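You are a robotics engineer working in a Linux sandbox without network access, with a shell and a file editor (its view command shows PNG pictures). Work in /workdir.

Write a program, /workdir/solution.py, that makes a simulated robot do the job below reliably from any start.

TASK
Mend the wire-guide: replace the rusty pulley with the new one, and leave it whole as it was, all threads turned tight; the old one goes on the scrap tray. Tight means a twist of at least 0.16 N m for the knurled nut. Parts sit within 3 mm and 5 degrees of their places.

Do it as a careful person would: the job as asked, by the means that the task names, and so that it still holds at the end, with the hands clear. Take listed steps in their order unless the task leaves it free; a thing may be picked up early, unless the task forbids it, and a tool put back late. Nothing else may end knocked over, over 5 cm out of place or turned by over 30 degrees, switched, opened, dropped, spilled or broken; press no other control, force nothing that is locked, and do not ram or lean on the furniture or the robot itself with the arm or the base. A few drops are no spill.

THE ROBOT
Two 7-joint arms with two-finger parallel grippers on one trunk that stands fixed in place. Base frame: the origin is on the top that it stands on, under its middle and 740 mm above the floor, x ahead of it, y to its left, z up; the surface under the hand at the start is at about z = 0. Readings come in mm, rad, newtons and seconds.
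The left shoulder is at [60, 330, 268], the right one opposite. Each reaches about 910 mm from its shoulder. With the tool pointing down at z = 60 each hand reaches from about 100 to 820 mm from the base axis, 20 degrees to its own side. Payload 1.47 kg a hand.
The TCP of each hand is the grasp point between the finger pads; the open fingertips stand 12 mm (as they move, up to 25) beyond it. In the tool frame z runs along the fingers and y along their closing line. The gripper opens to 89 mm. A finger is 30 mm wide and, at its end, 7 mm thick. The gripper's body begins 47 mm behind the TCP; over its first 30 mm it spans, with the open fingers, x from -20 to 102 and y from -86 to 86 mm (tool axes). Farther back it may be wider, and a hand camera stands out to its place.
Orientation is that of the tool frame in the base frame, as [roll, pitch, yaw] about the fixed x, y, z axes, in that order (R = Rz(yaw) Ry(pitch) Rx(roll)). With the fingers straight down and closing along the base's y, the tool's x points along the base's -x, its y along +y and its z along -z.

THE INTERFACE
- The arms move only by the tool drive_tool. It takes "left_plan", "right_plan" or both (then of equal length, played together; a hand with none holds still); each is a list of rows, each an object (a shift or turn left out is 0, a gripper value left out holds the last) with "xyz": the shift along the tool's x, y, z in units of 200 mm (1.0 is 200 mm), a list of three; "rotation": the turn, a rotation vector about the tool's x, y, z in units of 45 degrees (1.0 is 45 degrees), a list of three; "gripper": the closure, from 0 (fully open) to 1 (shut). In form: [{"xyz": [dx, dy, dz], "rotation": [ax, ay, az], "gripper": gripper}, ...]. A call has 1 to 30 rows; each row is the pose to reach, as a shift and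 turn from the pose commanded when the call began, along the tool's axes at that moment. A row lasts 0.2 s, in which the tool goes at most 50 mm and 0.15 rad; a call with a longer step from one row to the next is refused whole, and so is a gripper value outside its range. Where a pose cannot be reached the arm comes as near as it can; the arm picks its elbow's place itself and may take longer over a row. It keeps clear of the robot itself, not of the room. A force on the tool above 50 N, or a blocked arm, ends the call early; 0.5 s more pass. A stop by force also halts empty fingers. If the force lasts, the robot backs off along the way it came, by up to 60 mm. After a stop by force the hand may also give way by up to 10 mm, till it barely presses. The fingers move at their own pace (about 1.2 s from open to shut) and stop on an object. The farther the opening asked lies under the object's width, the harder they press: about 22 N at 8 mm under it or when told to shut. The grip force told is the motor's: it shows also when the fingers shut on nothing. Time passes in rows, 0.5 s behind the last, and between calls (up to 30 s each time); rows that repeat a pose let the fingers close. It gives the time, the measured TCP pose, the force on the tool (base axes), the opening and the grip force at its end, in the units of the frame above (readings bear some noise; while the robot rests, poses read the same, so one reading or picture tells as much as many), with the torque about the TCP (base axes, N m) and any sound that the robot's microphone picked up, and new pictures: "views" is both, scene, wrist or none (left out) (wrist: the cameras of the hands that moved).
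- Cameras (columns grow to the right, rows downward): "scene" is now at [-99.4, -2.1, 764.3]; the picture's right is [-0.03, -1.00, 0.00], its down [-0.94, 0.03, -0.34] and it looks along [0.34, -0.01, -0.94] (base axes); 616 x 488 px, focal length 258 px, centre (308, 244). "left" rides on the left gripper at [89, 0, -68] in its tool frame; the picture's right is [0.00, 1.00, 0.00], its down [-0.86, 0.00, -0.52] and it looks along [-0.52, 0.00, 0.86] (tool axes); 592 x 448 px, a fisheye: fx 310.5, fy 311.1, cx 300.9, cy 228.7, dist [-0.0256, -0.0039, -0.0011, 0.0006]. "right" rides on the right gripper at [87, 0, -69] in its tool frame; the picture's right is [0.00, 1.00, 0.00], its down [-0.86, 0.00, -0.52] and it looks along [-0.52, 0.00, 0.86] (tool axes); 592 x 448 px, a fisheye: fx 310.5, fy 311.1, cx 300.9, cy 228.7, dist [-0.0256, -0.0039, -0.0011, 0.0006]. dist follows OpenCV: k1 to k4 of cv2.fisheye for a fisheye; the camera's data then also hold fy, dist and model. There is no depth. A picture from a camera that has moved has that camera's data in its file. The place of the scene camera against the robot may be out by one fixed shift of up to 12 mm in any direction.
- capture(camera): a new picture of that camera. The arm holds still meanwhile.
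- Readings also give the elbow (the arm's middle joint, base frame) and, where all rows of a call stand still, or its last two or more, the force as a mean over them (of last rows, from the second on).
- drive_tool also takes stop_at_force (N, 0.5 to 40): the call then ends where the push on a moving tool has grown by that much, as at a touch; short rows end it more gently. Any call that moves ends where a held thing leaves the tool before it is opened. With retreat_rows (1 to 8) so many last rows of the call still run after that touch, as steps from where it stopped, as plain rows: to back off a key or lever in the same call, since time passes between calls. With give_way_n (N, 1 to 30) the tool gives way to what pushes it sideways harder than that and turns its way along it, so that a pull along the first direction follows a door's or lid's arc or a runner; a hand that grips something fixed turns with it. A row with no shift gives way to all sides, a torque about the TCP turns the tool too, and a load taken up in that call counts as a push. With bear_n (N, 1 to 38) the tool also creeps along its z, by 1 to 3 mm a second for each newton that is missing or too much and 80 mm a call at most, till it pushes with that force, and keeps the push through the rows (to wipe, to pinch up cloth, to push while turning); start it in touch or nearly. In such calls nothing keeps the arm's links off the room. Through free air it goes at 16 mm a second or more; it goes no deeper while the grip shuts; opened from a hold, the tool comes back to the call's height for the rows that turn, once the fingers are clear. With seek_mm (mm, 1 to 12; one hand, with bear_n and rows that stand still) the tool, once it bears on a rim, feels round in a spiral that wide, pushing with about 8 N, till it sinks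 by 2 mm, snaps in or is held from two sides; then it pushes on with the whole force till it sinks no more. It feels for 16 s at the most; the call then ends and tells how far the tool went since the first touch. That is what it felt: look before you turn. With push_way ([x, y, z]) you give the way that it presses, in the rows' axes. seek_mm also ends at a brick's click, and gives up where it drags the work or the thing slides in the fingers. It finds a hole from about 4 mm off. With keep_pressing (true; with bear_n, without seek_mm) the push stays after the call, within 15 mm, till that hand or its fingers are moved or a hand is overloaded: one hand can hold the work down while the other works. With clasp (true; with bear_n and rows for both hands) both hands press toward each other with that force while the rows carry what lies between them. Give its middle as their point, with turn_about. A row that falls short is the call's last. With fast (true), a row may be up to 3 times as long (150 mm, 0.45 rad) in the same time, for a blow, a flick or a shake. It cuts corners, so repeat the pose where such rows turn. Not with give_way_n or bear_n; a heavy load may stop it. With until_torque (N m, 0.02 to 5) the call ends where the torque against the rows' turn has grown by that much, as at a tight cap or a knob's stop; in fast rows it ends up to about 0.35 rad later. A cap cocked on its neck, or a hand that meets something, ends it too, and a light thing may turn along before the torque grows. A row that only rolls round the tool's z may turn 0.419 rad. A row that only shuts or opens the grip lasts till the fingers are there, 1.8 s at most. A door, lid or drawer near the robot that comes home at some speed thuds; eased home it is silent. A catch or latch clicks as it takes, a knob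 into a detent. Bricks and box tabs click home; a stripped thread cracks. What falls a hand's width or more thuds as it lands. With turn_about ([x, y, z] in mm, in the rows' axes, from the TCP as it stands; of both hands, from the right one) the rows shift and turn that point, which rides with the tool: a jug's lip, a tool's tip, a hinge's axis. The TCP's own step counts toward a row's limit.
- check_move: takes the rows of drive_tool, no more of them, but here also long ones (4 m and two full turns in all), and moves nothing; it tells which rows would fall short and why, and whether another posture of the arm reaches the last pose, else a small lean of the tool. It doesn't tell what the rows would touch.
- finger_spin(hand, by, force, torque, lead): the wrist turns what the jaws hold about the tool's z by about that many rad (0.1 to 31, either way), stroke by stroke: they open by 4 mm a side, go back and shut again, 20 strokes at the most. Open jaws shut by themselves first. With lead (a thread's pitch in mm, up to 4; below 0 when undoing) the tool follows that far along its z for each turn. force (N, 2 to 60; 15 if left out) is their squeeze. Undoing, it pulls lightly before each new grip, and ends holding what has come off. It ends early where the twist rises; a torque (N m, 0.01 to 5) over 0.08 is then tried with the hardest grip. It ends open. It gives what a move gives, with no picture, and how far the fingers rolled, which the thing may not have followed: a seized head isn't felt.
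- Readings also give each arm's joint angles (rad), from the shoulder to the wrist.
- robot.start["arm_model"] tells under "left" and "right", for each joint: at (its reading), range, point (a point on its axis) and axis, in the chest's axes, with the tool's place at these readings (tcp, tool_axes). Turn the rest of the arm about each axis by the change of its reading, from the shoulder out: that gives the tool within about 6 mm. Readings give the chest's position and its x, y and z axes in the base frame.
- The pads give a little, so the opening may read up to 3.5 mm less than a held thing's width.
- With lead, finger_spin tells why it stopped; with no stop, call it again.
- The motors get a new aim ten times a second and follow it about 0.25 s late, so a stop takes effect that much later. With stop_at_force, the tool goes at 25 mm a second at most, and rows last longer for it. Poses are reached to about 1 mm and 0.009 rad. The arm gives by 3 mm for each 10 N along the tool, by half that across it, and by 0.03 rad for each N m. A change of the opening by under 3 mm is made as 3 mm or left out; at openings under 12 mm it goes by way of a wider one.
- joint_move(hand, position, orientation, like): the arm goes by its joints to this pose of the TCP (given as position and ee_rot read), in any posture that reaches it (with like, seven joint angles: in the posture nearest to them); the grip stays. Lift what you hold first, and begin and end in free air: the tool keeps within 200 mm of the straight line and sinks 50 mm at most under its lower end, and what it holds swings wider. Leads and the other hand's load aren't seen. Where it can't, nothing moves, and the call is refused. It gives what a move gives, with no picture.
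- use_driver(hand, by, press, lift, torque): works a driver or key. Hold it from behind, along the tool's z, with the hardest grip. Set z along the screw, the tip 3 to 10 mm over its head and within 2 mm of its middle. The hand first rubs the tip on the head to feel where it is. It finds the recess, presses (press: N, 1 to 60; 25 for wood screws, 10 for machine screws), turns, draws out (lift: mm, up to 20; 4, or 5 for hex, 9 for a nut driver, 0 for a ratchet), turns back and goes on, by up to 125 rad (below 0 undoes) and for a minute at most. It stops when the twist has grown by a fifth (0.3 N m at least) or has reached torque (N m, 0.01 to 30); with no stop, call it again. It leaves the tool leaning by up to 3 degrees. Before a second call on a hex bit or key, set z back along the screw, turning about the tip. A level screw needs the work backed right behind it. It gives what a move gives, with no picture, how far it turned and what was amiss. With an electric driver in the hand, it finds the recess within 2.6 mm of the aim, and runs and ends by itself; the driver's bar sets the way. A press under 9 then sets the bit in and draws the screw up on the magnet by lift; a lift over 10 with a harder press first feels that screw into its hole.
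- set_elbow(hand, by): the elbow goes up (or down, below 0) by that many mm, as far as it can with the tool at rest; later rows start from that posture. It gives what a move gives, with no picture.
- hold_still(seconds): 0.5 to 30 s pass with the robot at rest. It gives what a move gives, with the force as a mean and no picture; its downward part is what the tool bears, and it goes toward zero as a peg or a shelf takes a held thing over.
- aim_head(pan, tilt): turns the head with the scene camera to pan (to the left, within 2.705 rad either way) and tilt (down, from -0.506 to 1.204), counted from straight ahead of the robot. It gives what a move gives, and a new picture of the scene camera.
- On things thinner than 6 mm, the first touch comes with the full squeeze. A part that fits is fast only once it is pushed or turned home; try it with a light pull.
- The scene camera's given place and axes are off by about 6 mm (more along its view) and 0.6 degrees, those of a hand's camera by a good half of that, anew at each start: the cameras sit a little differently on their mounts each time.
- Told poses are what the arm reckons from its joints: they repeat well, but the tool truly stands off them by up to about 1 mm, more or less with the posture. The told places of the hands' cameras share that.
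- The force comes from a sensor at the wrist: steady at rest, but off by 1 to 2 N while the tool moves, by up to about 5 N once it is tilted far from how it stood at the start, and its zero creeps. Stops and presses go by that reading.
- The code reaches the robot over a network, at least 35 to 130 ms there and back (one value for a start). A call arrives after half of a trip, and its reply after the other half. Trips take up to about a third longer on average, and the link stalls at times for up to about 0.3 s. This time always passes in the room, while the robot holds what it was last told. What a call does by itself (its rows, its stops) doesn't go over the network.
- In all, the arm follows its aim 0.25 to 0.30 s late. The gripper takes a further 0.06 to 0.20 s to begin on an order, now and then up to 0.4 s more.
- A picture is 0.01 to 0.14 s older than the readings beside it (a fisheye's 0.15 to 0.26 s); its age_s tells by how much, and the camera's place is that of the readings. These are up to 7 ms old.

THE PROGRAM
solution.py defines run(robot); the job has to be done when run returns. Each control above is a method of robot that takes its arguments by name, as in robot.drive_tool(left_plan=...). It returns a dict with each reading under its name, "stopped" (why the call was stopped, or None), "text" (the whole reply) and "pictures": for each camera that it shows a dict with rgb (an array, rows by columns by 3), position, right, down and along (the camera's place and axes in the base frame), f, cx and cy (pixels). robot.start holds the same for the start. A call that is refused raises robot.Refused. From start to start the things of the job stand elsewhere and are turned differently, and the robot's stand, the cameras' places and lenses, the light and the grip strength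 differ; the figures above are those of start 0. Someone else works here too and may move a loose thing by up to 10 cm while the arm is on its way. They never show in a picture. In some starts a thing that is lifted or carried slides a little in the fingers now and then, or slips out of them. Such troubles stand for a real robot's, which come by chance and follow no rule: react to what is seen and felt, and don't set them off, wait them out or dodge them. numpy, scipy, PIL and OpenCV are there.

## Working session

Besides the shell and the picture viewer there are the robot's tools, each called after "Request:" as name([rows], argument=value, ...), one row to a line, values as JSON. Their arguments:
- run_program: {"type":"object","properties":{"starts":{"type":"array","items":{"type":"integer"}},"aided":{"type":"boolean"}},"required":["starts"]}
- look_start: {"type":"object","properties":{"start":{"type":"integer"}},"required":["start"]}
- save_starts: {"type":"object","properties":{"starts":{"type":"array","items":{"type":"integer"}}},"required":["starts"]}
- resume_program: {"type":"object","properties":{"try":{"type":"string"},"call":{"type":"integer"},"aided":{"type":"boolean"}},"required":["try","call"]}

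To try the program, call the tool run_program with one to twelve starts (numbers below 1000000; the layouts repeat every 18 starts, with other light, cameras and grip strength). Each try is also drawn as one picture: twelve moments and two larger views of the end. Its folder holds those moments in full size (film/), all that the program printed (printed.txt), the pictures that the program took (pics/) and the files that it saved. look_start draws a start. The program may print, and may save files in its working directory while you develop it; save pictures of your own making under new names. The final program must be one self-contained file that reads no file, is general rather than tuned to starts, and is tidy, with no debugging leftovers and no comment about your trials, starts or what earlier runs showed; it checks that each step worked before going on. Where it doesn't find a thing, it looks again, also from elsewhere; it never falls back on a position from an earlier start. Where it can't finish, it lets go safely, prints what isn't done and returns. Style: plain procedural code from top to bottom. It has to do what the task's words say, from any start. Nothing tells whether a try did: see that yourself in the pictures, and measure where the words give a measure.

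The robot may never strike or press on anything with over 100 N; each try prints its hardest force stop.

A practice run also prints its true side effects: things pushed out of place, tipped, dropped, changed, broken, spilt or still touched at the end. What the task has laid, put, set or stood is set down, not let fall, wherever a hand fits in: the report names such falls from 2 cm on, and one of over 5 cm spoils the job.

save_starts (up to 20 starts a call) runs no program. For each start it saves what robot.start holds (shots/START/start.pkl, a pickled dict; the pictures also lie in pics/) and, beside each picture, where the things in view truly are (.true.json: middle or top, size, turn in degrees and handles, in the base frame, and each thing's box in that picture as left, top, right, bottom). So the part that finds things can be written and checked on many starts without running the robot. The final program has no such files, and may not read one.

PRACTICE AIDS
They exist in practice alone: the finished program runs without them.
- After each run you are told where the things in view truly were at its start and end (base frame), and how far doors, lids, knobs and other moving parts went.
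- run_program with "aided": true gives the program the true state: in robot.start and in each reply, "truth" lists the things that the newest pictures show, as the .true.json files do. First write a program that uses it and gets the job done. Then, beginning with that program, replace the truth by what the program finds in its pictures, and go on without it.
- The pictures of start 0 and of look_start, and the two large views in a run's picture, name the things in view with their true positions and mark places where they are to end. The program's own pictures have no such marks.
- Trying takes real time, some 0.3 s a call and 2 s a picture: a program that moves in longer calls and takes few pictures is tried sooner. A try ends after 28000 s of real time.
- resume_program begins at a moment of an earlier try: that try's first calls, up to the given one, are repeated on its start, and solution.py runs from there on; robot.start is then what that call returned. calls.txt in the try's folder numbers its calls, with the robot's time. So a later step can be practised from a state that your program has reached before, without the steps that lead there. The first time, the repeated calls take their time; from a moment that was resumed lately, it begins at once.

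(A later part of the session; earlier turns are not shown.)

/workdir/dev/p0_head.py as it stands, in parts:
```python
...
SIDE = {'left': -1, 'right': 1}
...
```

Request:
run_program(starts=[1,2,3,9,12,14,15,16,17], aided=true)

```text
start 1: the program ran to its end; ended at 444 s after 258 calls; force stops 0; side effects: none; picture: runs/015_start1/film.png
truly, at the start (base frame, mm): new pulley middle [459.0, -135.0, 7.0], turned -164.0 degrees; pulley bridge middle [380.0, 6.0, 77.0], turned 90.0 degrees; knurled nut middle [380.0, -20.0, 92.0], turned 90.0 degrees; rusty pulley middle [380.0, -20.0, 65.0], turned 90.0 degrees; scrap tray middle [399.0, 328.0, 14.0], turned -130.0 degrees; leaflet middle [203.0, -9.0, 133.0], turned 93.0 degrees
truly, at the end (base frame, mm): new pulley middle [380.0, -20.0, 65.0], turned 151.0 degrees; pulley bridge middle [380.0, 6.0, 77.0], turned 90.0 degrees; knurled nut middle [380.0, -20.0, 92.0], turned -84.0 degrees; rusty pulley middle [401.0, 326.0, 11.0], turned 167.0 degrees; scrap tray middle [399.0, 328.0, 14.0], turned -130.0 degrees; leaflet middle [203.0, -9.0, 133.0], turned 93.0 degrees; guide wheel carton middle [5.0, -450.0, 25.0], turned 98.0 degrees
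Could not put the bridge back: the bridge slipped out of the fingers
The wire-guide is mended; the nut was turned to 0.26 N m.
calls 258 t 443.7 cpu 16 elbow 448.8 fmax 4

start 2: the program ran to its end; ended at 401 s after 237 calls; force stops 0; side effects: none; picture: runs/015_start2/film.png
truly, at the start (base frame, mm): new pulley middle [197.0, 252.0, 7.0], turned 9.0 degrees; pulley bridge middle [120.0, 44.0, 77.0], turned -90.0 degrees; knurled nut middle [120.0, 70.0, 92.0], turned -90.0 degrees; rusty pulley middle [120.0, 70.0, 65.0], turned -90.0 degrees; scrap tray middle [177.0, -170.0, 14.0], turned 121.0 degrees; leaflet middle [407.0, 115.0, 133.0], turned -99.0 degrees; guide wheel carton middle [495.0, 500.0, 25.0], turned -82.0 degrees; leaflet middle [701.0, -330.0, 133.0], turned 90.0 degrees
truly, at the end (base frame, mm): new pulley middle [120.0, 70.0, 65.0], turned 25.0 degrees; pulley bridge middle [120.0, 44.0, 77.0], turned -89.0 degrees; knurled nut middle [120.0, 70.0, 92.0], turned 102.0 degrees; rusty pulley middle [176.0, -166.0, 11.0], turned -86.0 degrees; scrap tray middle [177.0, -170.0, 14.0], turned 121.0 degrees; leaflet middle [407.0, 115.0, 133.0], turned -99.0 degrees
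The wire-guide is mended; the nut was turned to 0.26 N m.
calls 237 t 401.5 cpu 13 elbow 452.1 fmax 9

start 3: the program ran to its end; ended at 213 s after 286 calls; force stops 0; side effects: none; picture: runs/015_start3/film.png
truly, at the start (base frame, mm): new pulley middle [59.0, 136.0, 7.0], turned -135.0 degrees; pulley bridge middle [170.0, 144.0, 77.0], turned -90.0 degrees; knurled nut middle [170.0, 170.0, 92.0], turned -90.0 degrees; rusty pulley middle [170.0, 170.0, 65.0], turned -90.0 degrees; scrap tray middle [301.0, -88.0, 14.0], turned -49.0 degrees; leaflet middle [376.0, 244.0, 133.0], turned -88.0 degrees; guide wheel carton middle [545.0, 600.0, 25.0], turned -82.0 degrees
truly, at the end (base frame, mm): new pulley middle [59.0, 136.0, 7.0], turned -135.0 degrees; pulley bridge middle [170.0, 144.0, 77.0], turned -90.0 degrees; knurled nut middle [162.0, 345.0, 14.0], turned 175.0 degrees; rusty pulley middle [170.0, 170.0, 65.0], turned -90.0 degrees; scrap tray middle [301.0, -88.0, 14.0], turned -49.0 degrees; leaflet middle [378.0, 244.0, 133.0], turned -88.0 degrees
Could not take the nut off: the nut slipped out of the fingers
Could not take the nut off: the right hand has no clear way up
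Could not take the nut off: the right hand has no clear way up
Could not take the nut off: the right hand has no clear way up
Could not take the nut off: the right hand has no clear way up
Could not raise the hand: the right hand has no clear way up
Not done: take the nut off; take the bridge off; put the rusty pulley on the tray; put the new pulley on; put the bridge back; screw the nut on tight
calls 286 t 206.9 cpu 14 elbow 469.1 fmax 5

start 9: the program ran to its end; ended at 230 s after 226 calls; force stops 0; side effects: none; picture: runs/015_start9/film.png
truly, at the start (base frame, mm): new pulley middle [99.0, 128.0, 7.0], turned 11.0 degrees; pulley bridge middle [170.0, 144.0, 77.0], turned -90.0 degrees; knurled nut middle [170.0, 170.0, 92.0], turned -90.0 degrees; rusty pulley middle [170.0, 170.0, 65.0], turned -90.0 degrees; scrap tray middle [136.0, -108.0, 14.0], turned 32.0 degrees; leaflet middle [458.0, 64.0, 133.0], turned -93.0 degrees; guide wheel carton middle [545.0, 600.0, 25.0], turned -82.0 degrees; clamp strap middle [420.0, -270.0, 6.0], turned -93.0 degrees
truly, at the end (base frame, mm): new pulley middle [99.0, 128.0, 7.0], turned 11.0 degrees; pulley bridge middle [224.0, 280.0, 5.0], turned -90.0 degrees; knurled nut middle [283.0, 173.0, 10.0], turned -41.0 degrees; rusty pulley middle [170.0, 170.0, 65.0], turned -90.0 degrees; scrap tray middle [136.0, -108.0, 14.0], turned 32.0 degrees; leaflet middle [458.0, 64.0, 133.0], turned -93.0 degrees
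Could not take the bridge off: the bridge slipped out of the fingers
Could not take the bridge off: the right hand has no clear way up
Could not take the bridge off: the right hand has no clear way up
Could not take the bridge off: the right hand has no clear way up
Could not take the bridge off: the right hand has no clear way up
Could not raise the hand: the right hand has no clear way up
Not done: take the bridge off; put the rusty pulley on the tray; put the new pulley on; put the bridge back; screw the nut on tight
calls 226 t 230.0 cpu 12 elbow 451.0 fmax 8

start 12: the program ran to its end; ended at 490 s after 296 calls; force stops 0; side effects: none; picture: runs/015_start12/film.png
truly, at the start (base frame, mm): new pulley middle [162.0, 360.0, 7.0], turned -85.0 degrees; pulley bridge middle [170.0, 144.0, 77.0], turned -90.0 degrees; knurled nut middle [170.0, 170.0, 92.0], turned -90.0 degrees; rusty pulley middle [170.0, 170.0, 65.0], turned -90.0 degrees; scrap tray middle [158.0, -142.0, 14.0], turned 21.0 degrees; leaflet middle [468.0, 165.0, 133.0], turned -93.0 degrees; guide wheel carton middle [545.0, 600.0, 25.0], turned -82.0 degrees; clamp strap middle [420.0, -270.0, 6.0], turned -93.0 degrees
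truly, at the end (base frame, mm): pulley spacer middle [170.0, 170.0, 52.0], turned -90.0 degrees; new pulley middle [170.0, 170.0, 65.0], turned -160.0 degrees; pulley bridge middle [170.0, 144.0, 77.0], turned -89.0 degrees; knurled nut middle [170.0, 170.0, 92.0], turned 84.0 degrees; rusty pulley middle [158.0, -141.0, 11.0], turned -118.0 degrees; scrap tray middle [158.0, -142.0, 14.0], turned 21.0 degrees; leaflet middle [468.0, 165.0, 133.0], turned -93.0 degrees
The wire-guide is mended; the nut was turned to 0.27 N m.
calls 296 t 490.4 cpu 15 elbow 448.9 fmax 5

start 14: the program ran to its end; ended at 503 s after 290 calls; force stops 0; side effects: none; picture: runs/015_start14/film.png
truly, at the start (base frame, mm): new pulley middle [83.0, 69.0, 7.0], turned 48.0 degrees; pulley bridge middle [170.0, -156.0, 77.0], turned -90.0 degrees; knurled nut middle [170.0, -130.0, 92.0], turned -90.0 degrees; rusty pulley middle [170.0, -130.0, 65.0], turned -90.0 degrees; scrap tray middle [119.0, -497.0, 14.0], turned 11.0 degrees; leaflet middle [459.0, -216.0, 133.0], turned -94.0 degrees; clamp strap middle [420.0, -570.0, 6.0], turned -93.0 degrees
truly, at the end (base frame, mm): new pulley middle [170.0, -130.0, 65.0], turned -56.0 degrees; pulley bridge middle [170.0, -156.0, 77.0], turned -90.0 degrees; knurled nut middle [170.0, -130.0, 92.0], turned 98.0 degrees; rusty pulley middle [120.0, -496.0, 11.0], turned 179.0 degrees; scrap tray middle [119.0, -497.0, 14.0], turned 11.0 degrees; leaflet middle [459.0, -216.0, 133.0], turned -94.0 degrees
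The wire-guide is mended; the nut was turned to 0.25 N m.
calls 290 t 502.6 cpu 15 elbow 466.0 fmax 7

start 15: the program ran to its end; ended at 488 s after 291 calls; force stops 0; side effects: none; picture: runs/015_start15/film.png
truly, at the start (base frame, mm): new pulley middle [92.0, 49.0, 7.0], turned 70.0 degrees; pulley bridge middle [170.0, 44.0, 77.0], turned -90.0 degrees; knurled nut middle [170.0, 70.0, 92.0], turned -90.0 degrees; rusty pulley middle [170.0, 70.0, 65.0], turned -90.0 degrees; scrap tray middle [69.0, -159.0, 14.0], turned -163.0 degrees; leaflet middle [382.0, 69.0, 133.0], turned -103.0 degrees; guide wheel carton middle [545.0, 500.0, 25.0], turned -82.0 degrees
truly, at the end (base frame, mm): new pulley middle [170.0, 70.0, 65.0], turned 75.0 degrees; pulley bridge middle [170.0, 44.0, 77.0], turned -90.0 degrees; knurled nut middle [170.0, 70.0, 92.0], turned 78.0 degrees; rusty pulley middle [69.0, -160.0, 11.0], turned -88.0 degrees; scrap tray middle [69.0, -159.0, 14.0], turned -163.0 degrees; leaflet middle [382.0, 69.0, 133.0], turned -103.0 degrees
Could not put the new pulley on: the fingers missed the new pulley
The wire-guide is mended; the nut was turned to 0.25 N m.
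calls 291 t 487.5 cpu 15 elbow 468.1 fmax 5

start 16: the program ran to its end; ended at 282 s after 170 calls; force stops 0; side effects: none; picture: runs/015_start16/film.png
truly, at the start (base frame, mm): new pulley middle [-3.0, 221.0, 7.0], turned 5.0 degrees; pulley bridge middle [170.0, 44.0, 77.0], turned -90.0 degrees; knurled nut middle [170.0, 70.0, 92.0], turned -90.0 degrees; rusty pulley middle [170.0, 70.0, 65.0], turned -90.0 degrees; scrap tray middle [151.0, -183.0, 14.0], turned -46.0 degrees; leaflet middle [490.0, -14.0, 133.0], turned -88.0 degrees; guide wheel carton middle [545.0, 500.0, 25.0], turned -82.0 degrees
truly, at the end (base frame, mm): pulley spacer middle [170.0, 70.0, 52.0], turned -90.0 degrees; new pulley middle [-6.0, 146.0, 7.0], turned 3.0 degrees; pulley bridge middle [220.0, 180.0, 5.0], turned -105.0 degrees; knurled nut middle [284.0, 74.0, 10.0], turned -45.0 degrees; rusty pulley middle [149.0, -181.0, 11.0], turned -166.0 degrees; scrap tray middle [151.0, -183.0, 14.0], turned -46.0 degrees
Could not put the new pulley on: the left camera did not get views of the new pulley that agree
Could not put the new pulley on: the left hand has no clear way up
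Could not put the new pulley on: the left hand has no clear way up
Could not put the new pulley on: the left hand has no clear way up
Could not put the new pulley on: the left hand has no clear way up
Could not raise the hand: the left hand has no clear way up
Not done: put the new pulley on; put the bridge back; screw the nut on tight
calls 170 t 281.5 cpu 13 elbow 485.9 fmax 4

start 17: the program ran to its end; ended at 293 s after 177 calls; force stops 0; side effects: wh wheel is still touched; picture: runs/015_start17/film.png
truly, at the start (base frame, mm): new pulley middle [90.0, 210.0, 7.0], turned 129.0 degrees; pulley bridge middle [170.0, -56.0, 77.0], turned -90.0 degrees; knurled nut middle [170.0, -30.0, 92.0], turned -90.0 degrees; rusty pulley middle [170.0, -30.0, 65.0], turned -90.0 degrees; scrap tray middle [223.0, -367.0, 14.0], turned -27.0 degrees; leaflet middle [394.0, -31.0, 133.0], turned -75.0 degrees; clamp strap middle [420.0, -470.0, 6.0], turned -93.0 degrees
truly, at the end (base frame, mm): pulley spacer middle [170.0, -30.0, 52.0], turned -90.0 degrees; new pulley middle [292.0, 40.0, 369.0], turned 152.0 degrees; pulley bridge middle [262.0, -120.0, 5.0], turned -75.0 degrees; knurled nut middle [178.0, 97.0, 10.0], turned 1.0 degrees; rusty pulley middle [223.0, -369.0, 11.0], turned -175.0 degrees; scrap tray middle [223.0, -367.0, 14.0], turned -27.0 degrees; leaflet middle [394.0, -31.0, 133.0], turned -75.0 degrees
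Could not put the new pulley on: there is no free place for the new pulley
While letting go: there is no free place for the new pulley
Could not put the new pulley on: there is no free place for the new pulley
While letting go: there is no free place for the new pulley
Could not put the new pulley on: there is no free place for the new pulley
While letting go: there is no free place for the new pulley
Could not put the new pulley on: there is no free place for the new pulley
While letting go: there is no free place for the new pulley
Could not put the new pulley on: there is no free place for the new pulley
While letting go: there is no free place for the new pulley
Not done: put the new pulley on; put the bridge back; screw the nut on tight
calls 177 t 292.8 cpu 19 elbow 494.8 fmax 4
```

```bash
cd /workdir
c(){ cut -c1-${1:-150} | sed 's/ F \[[^]]*\] M [^ ]*//; s/drive //; s/tray.*//'; }; for s in 3 9; do echo == $s; grep -B4 -A7 -m1 'slipped' runs/015_start$s/log.txt | grep -v TROUBLE | c; done; echo == 16; grep -A28 '^put_on new' runs/015_start16/log.txt | grep -v joint | head -26 | c 120 | sed 's/ bridge.*//'; for s in 3 9 16 17; do grep check runs/015_start$s/log.txt | cut -d: -f2 | cut -d';' -f1 | sort | uniq -c | tr '\n' ' '; echo; done; echo == 15; grep -B4 -m1 missed runs/015_start15/log.txt | c
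```

```text
== 3
  #105 check right row 7: the arm would meet the other arm; short by 35.0 mm and 0.035 ra
  #106 check right row 9: the arm would meet the other arm; short by 9.0 mm and 0.157 rad
  #107 check right row 9: the arm would meet the other arm; short by 10.0 mm and 0.175 ra
  #109 180.5 r 18  [222.1, 266.6, 92.4] [0.0, 1.311] w 12.0 0.0 J [ 1.1  0.3 -0.2  0.1] the held thing left the tool; c
let_go
  #110 181.9 r 1  [222.3, 266.7, 92.6] [-0.002, 1.311] w 22.0 0.0 J [ 1.1  0.3 -0.2  0.1] 
  #111 184.4 r 5 stop25 [221.9, 266.6, 137.5] [-0.002, 1.311] w 22.0 0.1 J [ 1.1  0.3 -0.2  0.1] 
take_off nut
pick nut right
search nut
== 9
  #106 check right row 6: the arm would meet the other arm; short by 6.0 mm and 0.017 rad
  #107 check right row 6: the arm would meet the other arm; short by 6.0 mm and 0.017 rad
  #108 check right row 7: the arm would meet the other arm; short by 5.0 mm and 0.0 rad; 
  #110 203.1 r 7  [223.8, 282.0, 72.7] [-0.007, 1.571] w 6.7 0.1 J [ 1.1  0.3 -0.2 -0.1] the held thing left the tool; 
let_go
  #111 204.5 r 1  [224.0, 282.1, 73.1] [-0.009, 1.571] w 16.8 0.0 J [ 1.1  0.3 -0.2 -0.1] 
  #112 206.9 r 5 stop25 [224.2, 281.8, 117.8] [-0.009, 1.571] w 16.8 0.0 J [ 1.1  0.3 -0.2 -0.1] 
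take_off bridge
pick bridge right
search bridge
== 16
put_on new pulley
pick new pulley right
  #135 234.5 r 17  [357.0, -124.3, 389.6] [-0.255, 0.606] w 53.9 0.2 J [ 0.5  0.1  0. 
  #142 251.4 l 21  [-8.5, 218.7, 88.9] [0.6, -2.096] w 53.9 0.1 J [ 1.4  0.8  0.3 -0.3] 
locate left new pulley
  #144 capture left new[-3,221,7]5/0
      fp new pulley 14.0 20 0.74 [ -1.65 220.75   0.  ]
      fp new pulley 60.0 20 0.00 [-30.05 200.55   0.  ]
      fp new pulley 72.0 20 -0.00 [-30.05 200.55   0.  ]
    sight new pulley 20 -> 0.74 [ -1.65 220.75   0.     0.  ]
calibrate left new pulley
  #146 254.4 l 5  [-2.5, 217.3, 140.1] [0.452, -2.098] w 59.8 0.1 J [ 1.5  0.6  0.3 -0.4
  #148 capture left new[-3,221,7]5/0
      fp new pulley 14.0 20 0.81 [ -2.25 220.55   0.  ]
  #150 258.0 l 8  [-3.9, 219.6, 80.9] [0.453, -2.621] w 59.8 0.1 J [ 1.7  0.8  0.3 -0.6]
  #152 capture left new[-6,146,7]3/0
      fp new pulley 14.0 20 -0.00 [-24.25 198.55   0.  ]
  #154 262.3 l 11  [-1.1, 217.0, 80.8] [0.45, -1.569] w 59.8 0.1 J [ 1.3  0.7  0.5 -0.1]
  #156 capture left new[-6,146,7]3/0
      fp new pulley 14.0 20 -0.00 [-24.25 198.55   0.  ]
  #158 265.7 l 7  [-3.0, 217.6, 80.5] [0.452, -2.094] w 59.8 0.0 J [ 1.5  0.7  0.4 -0.4] 
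  #160 capture left new[-6,146,7]3/0
      fp new pulley 14.0 20 -0.00 [-24.25 198.55   0.  ]
TROUBLE in calibrate the left camera did not get views of the new pulley that agree
--
put_on new pulley
    179  the arm would meet the other arm 
    109  the arm would meet the other arm 


== 15
    sight new pulley 20 -> 0.78 [92.42 48.55  0.    0.  ]
  #159 269.0 r 1  [90.8, 54.9, 58.0] [0.599, 1.831] w 54.0 0.1 J [ 1.3  0.3 -0.3 -0.1] 
  #160 270.8 r 3 stop6 [89.7, 54.8, 38.3] [0.597, 1.833] w 54.0 0.1 J [ 1.3  0.3 -0.3 -0. ] TOUCH; cmd now lies
  #161 273.5 r 1  [89.5, 55.9, 40.5] [0.593, 1.833] w 26.5 0.1 J [ 1.3  0.3 -0.3 -0.1] the held thing left the tool; c
TROUBLE in pick the fingers missed the new pulley
```

```bash
cd /workdir; ls; ls dev runs | head -100; wc -l dev/p*.py
```

```text
dev
pics
runs
shots
solution.py
start0
dev:
base.py
build.sh
ed.py
mont.py
p0_head.py
p1_vision.py
p2_motion.py
p3_job.py
p9_debug.py
pic.sh
t_close.py
t_survey.py
vis.py

runs:
002_start1
003_start0
004_start0
005_start0
006_start0
007_start0
008_start0
009_start0
010_start0
011_start0
011_start1
011_start12
011_start14
011_start15
011_start16
011_start17
011_start2
011_start3
011_start4
011_start6
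011_start9
012_start0
013_start1
013_start12
013_start13
013_start14
013_start15
013_start16
013_start17
013_start2
013_start3
013_start4
013_start6
013_start9
014_start3
015_start1
015_start12
015_start14
015_start15
015_start16
015_start17
015_start2
015_start3
015_start9
   52 dev/p0_head.py
  249 dev/p1_vision.py
  320 dev/p2_motion.py
  579 dev/p3_job.py
   59 dev/p9_debug.py
 1259 total
```

```bash
cd /workdir; cat dev/p0_head.py dev/p1_vision.py
```

```text
"""Mend the wire-guide: swap its rusty pulley for the new one and tighten the nut again.

Lengths are in mm, angles in rad, places in the base frame. A hand pose is the array
(x, y, z, yaw, lean): yaw is the direction of the hand's camera side, and lean tips the
hand about its closing line (above 0 the camera side rises). A part's place is the array
(x, y, yaw, height of its foot).
"""
import cv2
import numpy as np
from scipy.optimize import least_squares
from scipy.spatial.transform import Rotation

# The robot.
SIDE = {'left': -1, 'right': 1}
OTHER = {'left': 'right', 'right': 'left'}
FOOT = {'left': np.array([60., 330.]), 'right': np.array([60., -330.])}
FULL_OPENING = 88.8
SLACK = 12.
HIGH = 390.
UP = np.array([0., 0., 1., 0., 0.])

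# The parts: width between the jaws, height, height of the seat on the axle, height of the TCP
# over the part's foot in a grasp, and the colour by which the part is known.
PARTS = {
    'nut': dict(width=27.6, height=19., seat=82., grip=28., colour='steel'),
    'bridge': dict(width=22., height=10., seat=72., grip=27., colour='orange'),
    'rusty pulley': dict(width=42., height=14., seat=58., grip=26., colour='rust'),
    'new pulley': dict(width=42., height=14., seat=58., grip=26., colour='blue'),
}
GUIDE_TOP = 46.
AXLE_TOP = 94.5
HOLE_OFFSET = 26.
PITCH = 1.25
THREAD_LENGTH = 7.7
TIGHT = 0.16
TRAY = dict(half_width=55., half_length=65., rim=28., floor=4.)
LEAFLET = dict(half_width=210., depth=193., height=265., run=140.)

# The least score of a match that counts as a sighting.
SEEN = 0.4

# The map of the bench: the (x, y) of each of its cells.
MAP_CELL = 3.
MAP = np.dstack(np.meshgrid(np.arange(-250, 800, MAP_CELL), np.arange(-900, 900, MAP_CELL)))

state = {}


class Trouble(Exception):
    """A step did not work."""


# ---------------------------------------------------------------- geometry and pictures

def wrap(angle):
    return (angle + np.pi) % (2 * np.pi) - np.pi


def heading(angle):
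    return np.array([np.cos(angle), np.sin(angle)])


def turned(points, angle):
    c, s = heading(angle)
    return np.asarray(points, float) @ np.array([[c, s], [-s, c]])


def at_height(points, z):
    points = np.asarray(points, float)
    return np.concatenate([points, np.full(points.shape[:-1] + (1,), float(z))], -1)


def square_grid(centre, count, cell):
    steps = np.arange(-count, count + 1) * cell
    return np.dstack(np.meshgrid(steps, steps)) + np.asarray(centre)[:2]


def project(view, points):
    """Pixels of base-frame points in a fisheye picture."""
    local = (points - view['position']) @ view['axes']
    off_axis = np.maximum(np.hypot(local[..., 0], local[..., 1]), 1e-9)
    angle = np.minimum(np.arctan2(off_axis, local[..., 2]), 1.5)
    bent = angle * np.polyval(np.r_[view['dist'][::-1], 1.], angle ** 2)
    return view['centre'] + view['focal'] * local[..., :2] * (bent / off_axis)[..., None]


def sample(view, layer, points):
    """The values of a picture-sized layer at a grid of base-frame points."""
    pixels = project(view, points).astype(np.float32)
    return cv2.remap(layer, pixels, None, cv2.INTER_LINEAR)


def remounted(view, mount):
    """The view with its camera shifted and turned by the error of its mount."""
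    return dict(view, position=view['position'] + view['axes'] @ mount[:3],
                axes=view['axes'] @ Rotation.from_rotvec(mount[3:]).as_matrix())


def colour_masks(rgb):
    """Sort pixels by colour, measured against the wood so that a colour cast cancels."""
    logs = np.log(cv2.GaussianBlur(rgb.astype(np.float32), (0, 0), 0.9) + 6)
    red, blue, light = logs[..., 0] - logs[..., 1], logs[..., 2] - logs[..., 1], logs[..., 1]
    wood = (0.2, -0.23, 4.5)
    for reach in (0.15, 0.12, 0.1):
        near = np.hypot(red - wood[0], blue - wood[1]) < reach
        if near.mean() > 0.06:
            wood = [np.median(layer[near]) for layer in (red, blue, light)]
    red, blue, light = red - wood[0], blue - wood[1], light - wood[2]
    masks = dict(
        wood=(np.hypot(red, 0.75 * blue) < 0.1) & (light > -1.),
        green=(red < -0.3) & (blue < 0.35),
        paper=(np.hypot(red + 0.17, blue - 0.2) < 0.1) & (light > -0.05),
        steel=(np.hypot(red + 0.2, blue - 0.24) < 0.14) & (light > -0.7),
        blue=(blue - red > 0.6) & (blue > 0.33),
        orange=(red > 0.15) & (blue < 0.14 - 0.3 * red),
        red=(red > 0.12) & (blue > 0.14 - 0.3 * red),
        rust=(red > -0.08) & (red < 0.5) & (red + blue > 0.08) & (blue > -0.2))
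    return {name: mask.astype(np.float32) for name, mask in masks.items()}


def make_view(picture):
    return dict(colour_masks(picture['rgb']),
                image=np.sqrt(picture['rgb'].astype(np.float32) + 10),
                position=np.array(picture['position'], float),
                axes=np.array([picture['right'], picture['down'], picture['along']]).T,
                centre=np.array([picture['cx'], picture['cy']]),
                focal=np.array([picture['f'], picture['fy']]),
                dist=np.array(picture['dist']))


# ---------------------------------------------------------------- finding things

def circle(radius, x=0.):
    """Rows of (x, y, direction of the normal) round a circle."""
    angles = np.linspace(0, 2 * np.pi, int(40 + 8 * radius), endpoint=False)
    return np.c_[x + radius * np.cos(angles), radius * np.sin(angles), angles]


def polygon(corners):
    """Rows of (x, y, direction of the normal) round a polygon."""
    corners, rows = np.array(corners, float), []
    for start, end in zip(corners, np.roll(corners, -1, 0)):
        points = np.linspace(start, end, int(1.5 * np.linalg.norm(end - start)), endpoint=False)
        rows.append(at_height(points, np.arctan2(end[0] - start[0], start[1] - end[1])))
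    return np.vstack(rows)


def rectangle(a, b):
    return polygon([(a, b), (-a, b), (-a, -b), (a, -b)])


def top_face(part):
    """The edges on top of a part, their depths under its top, and points that have its colour."""
    if part == 'nut':
        return np.vstack([circle(13.5), circle(4.3)]), 0., circle(8.8)
    if part == 'bridge':
        rim = polygon([(37.5, 6), (33, 10.5), (-33, 10.5), (-37.5, 6),
                       (-37.5, -6), (-33, -10.5), (33, -10.5), (37.5, -6)])
        holes = [circle(4.6, HOLE_OFFSET), circle(4.6, -HOLE_OFFSET)]
        return np.vstack([rim] + holes), 0., rectangle(32, 8)
    rings = np.vstack([circle(20.5), circle(10.7), circle(6.7), circle(4.3)])
    depths = np.interp(np.hypot(*rings[:, :2].T), (6.7, 10.7, 20.5), (0, 1.6, 2.5))
    return rings, depths, circle(8.8 if part == 'new pulley' else 17.5)


def correlate(layer, points, weights, radius, cell):
    """The weighted mean of a layer over a pattern of points, for every place of the pattern."""
    kernel = np.zeros((2 * radius + 1, 2 * radius + 1), np.float32)
    column, row = np.round(points / cell).astype(int).T + radius
    np.add.at(kernel, (row, column), weights / len(points))
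    return cv2.matchTemplate(layer, kernel, cv2.TM_CCORR)


def edge_field(view, points, cell):
    """Edge directions (cosine and sine of twice the angle) in a plane, whatever their contrast."""
    middle = points[points.shape[0] // 2, points.shape[1] // 2]
    pixel = max(np.linalg.norm(middle - view['position']) / view['focal'][0] / cell, 1.)
    image = cv2.GaussianBlur(sample(view, view['image'], points), (0, 0), 0.7 * pixel)
    dy, dx = np.gradient(image, axis=(0, 1))
    power = (dx * dx + dy * dy).sum(-1)
    size = 2 * int(round(1.5 * pixel)) + 1
    scale = cv2.dilate(power, np.ones((size, size), np.uint8)) + np.float32(0.03 / pixel ** 2)
    scale = np.sqrt(scale * power) + np.float32(1e-9)
    return (dx * dx - dy * dy).sum(-1) / scale, (2 * dx * dy).sum(-1) / scale


def best_of(scores, yaws, centre, cell):
    """The highest of a stack of score maps, and its (x, y, yaw)."""
    scores = np.array(scores)
    turn, row, column = np.unravel_index(scores.argmax(), scores.shape)
    place = np.asarray(centre)[:2] + (np.array([column, row]) - scores.shape[1] // 2) * cell
    return float(scores.max()), np.r_[place, yaws[turn]]


def match_part(view, part, centre, top, reach, cell, yaws):
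    edges, depths, paint = top_face(part)
    slant = (view['position'][:2] - centre[:2]) / (view['position'][2] - top)
    parallax = np.outer(depths, slant)
    radius = int((np.hypot(*edges[:, :2].T).max() + abs(parallax).max()) / cell) + 2
    points = at_height(square_grid(centre, int(reach / cell) + radius, cell), top)
    cosine, sine = edge_field(view, points, cell)
    colour = colour_at(view, PARTS[part]['colour'], points)
    scores = []
    for yaw in yaws:
        pattern, normals = turned(edges[:, :2], yaw) + parallax, 2 * (edges[:, 2] + yaw)
        shape = (correlate(cosine, pattern, np.cos(normals), radius, cell)
                 + correlate(sine, pattern, np.sin(normals), radius, cell))
        share = correlate(colour, turned(paint[:, :2], yaw), 1., radius, cell)
        scores.append(shape * np.minimum(2 * share, 1))
    return best_of(scores, yaws, centre, cell)


def find_part(view, part, centre, top, reach):
    """Score (0 to 1) and (x, y, yaw) of the best match of a part whose top is at that height."""
    rough, fine = [0.], np.zeros(1)
    if part == 'bridge':
        rough, fine = np.arange(0, np.pi, 0.05), np.arange(-6, 7) * 0.007
    _, pose = match_part(view, part, centre, top, reach, 1., rough)
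    return match_part(view, part, pose, top, 2., 0.2, pose[2] + fine)


def find_tray(views, centre, reach):
    """Score and (x, y, yaw) of the red rectangle that has bare bench round it."""
    cell, a, b = 3., TRAY['half_width'], TRAY['half_length']
    radius = int(np.hypot(a + 8, b + 8) / cell) + 2
    points = at_height(square_grid(centre, int(reach / cell) + radius, cell), TRAY['rim'])
    red = sum(colour_at(view, 'red', points) for view in views)
    bare = sum(sample(view, view['wood'] + view['green'], points) for view in views)
    vote = (red - bare) / np.maximum(red + bare, 1)
    inside = np.vstack([rectangle(a - inset, b - inset) for inset in (3, 7, 30)])[:, :2]
    outside = np.vstack([rectangle(a + gap, b + gap) for gap in (4, 8)])[:, :2]
    yaws = np.arange(0, np.pi, 0.06)
    scores = [0.65 * correlate(vote, turned(inside, yaw), 1., radius, cell)
              - 0.35 * correlate(vote, turned(outside, yaw), 1., radius, cell) for yaw in yaws]
    return best_of(scores, yaws, centre, cell)


def find_guide(views):
    """Score and (x, y, yaw) of the axle; the yaw points from it along the bridge."""
    nut, bridge = PARTS['nut'], PARTS['bridge']
    top = bridge['seat'] + bridge['height']
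    votes = sum(colour_at(view, 'orange', at_height(MAP, top)) for view in views)
    votes = cv2.GaussianBlur(votes, (0, 0), 9 / MAP_CELL)
    best = (0., None)
    for _ in range(5):
        peak = MAP[np.unravel_index(votes.argmax(), votes.shape)]
        votes[np.linalg.norm(MAP - peak, axis=-1) < 50] = 0
        for view in sorted(views, key=lambda v: np.linalg.norm(v['position'][:2] - peak))[:3]:
            bar_score, bar = find_part(view, 'bridge', peak, top, 30)
            for yaw in (bar[2], bar[2] + np.pi):
                axle = bar[:2] - HOLE_OFFSET * heading(yaw)
                score, pose = find_part(view, 'nut', axle, top + nut['height'], 4)
                if min(score, bar_score) > best[0]:
                    best = (min(score, bar_score), np.r_[pose[:2], wrap(yaw)])
    return best


def sheet_points(pose, across, up):
    """Points on the leaflet's sheet; its pose is its foot line's middle and the way it leans."""
    across, up = np.broadcast_arrays(across, up)
    flat = turned(np.stack([up * LEAFLET['run'], across * LEAFLET['half_width']], -1), pose[2])
    return np.concatenate([flat + pose[:2], (up * LEAFLET['height'])[..., None]], -1)


def find_leaflet(views):
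    """Score and pose of the leaning sheet: paper inside its outline in all views, none outside."""
    def papery(points):
        paper = sum(sample(view, view['paper'], points) for view in views)
        bare = sum(sample(view, view['wood'] + view['green'], points) for view in views)
        return (paper - 2 * bare) / (paper + 2 * bare + 0.5)

    def best_sheet(centre, reach, cell, yaws):
        radius = int(290 / cell)
        grid = square_grid(centre, int(reach / cell) + radius, cell)
        across = np.r_[np.linspace(-0.95, 0.95, 20), -1.05, 1.05]
        scores = 0
        for up, inner, outer in ((-0.04, -0.8, 0), (0.04, 1, -3), (0.35, 1, -3), (0.65, 1, -3),
                                 (0.96, 1, -3), (1.05, -0.8, 0)):
            layer = papery(at_height(grid, up * LEAFLET['height']))
            weights = np.r_[np.full(20, inner), outer, outer]
            lines = [sheet_points(np.array([0, 0, yaw]), across, up)[:, :2] for yaw in yaws]
            scores = scores + np.array([correlate(layer, line, weights, radius, cell)
                                        for line in lines]) / 6
        return best_of(scores, yaws, centre, cell)

    _, pose = best_sheet((300, 0), 500, 10., np.arange(0, 2 * np.pi, 0.07))
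    return best_sheet(pose, 20, 3., pose[2] + np.arange(-5, 6) * 0.015)


def colour_at(view, colour, points):
    """Whether points show a colour, leaving out the leaflet, whose drawings look like the parts."""
    values = sample(view, view[colour], points)
    if state['leaflet'] is None:
        return values
    foot, corner, top = sheet_points(state['leaflet'], [0, 1, 0], [0, 0, 1])
    to_sheet = np.linalg.inv([corner - foot, top - foot, np.cross(corner - foot, top - foot)])
    eye, spots = (view['position'] - foot) @ to_sheet, (points - foot) @ to_sheet
    crossing = eye + (spots - eye) * abs(eye[2]) / (abs(eye[2]) + abs(spots[..., 2:]))
    return values * ((eye[2] * spots[..., 2] > 0) | (abs(crossing[..., :2]).max(-1) > 1))
```

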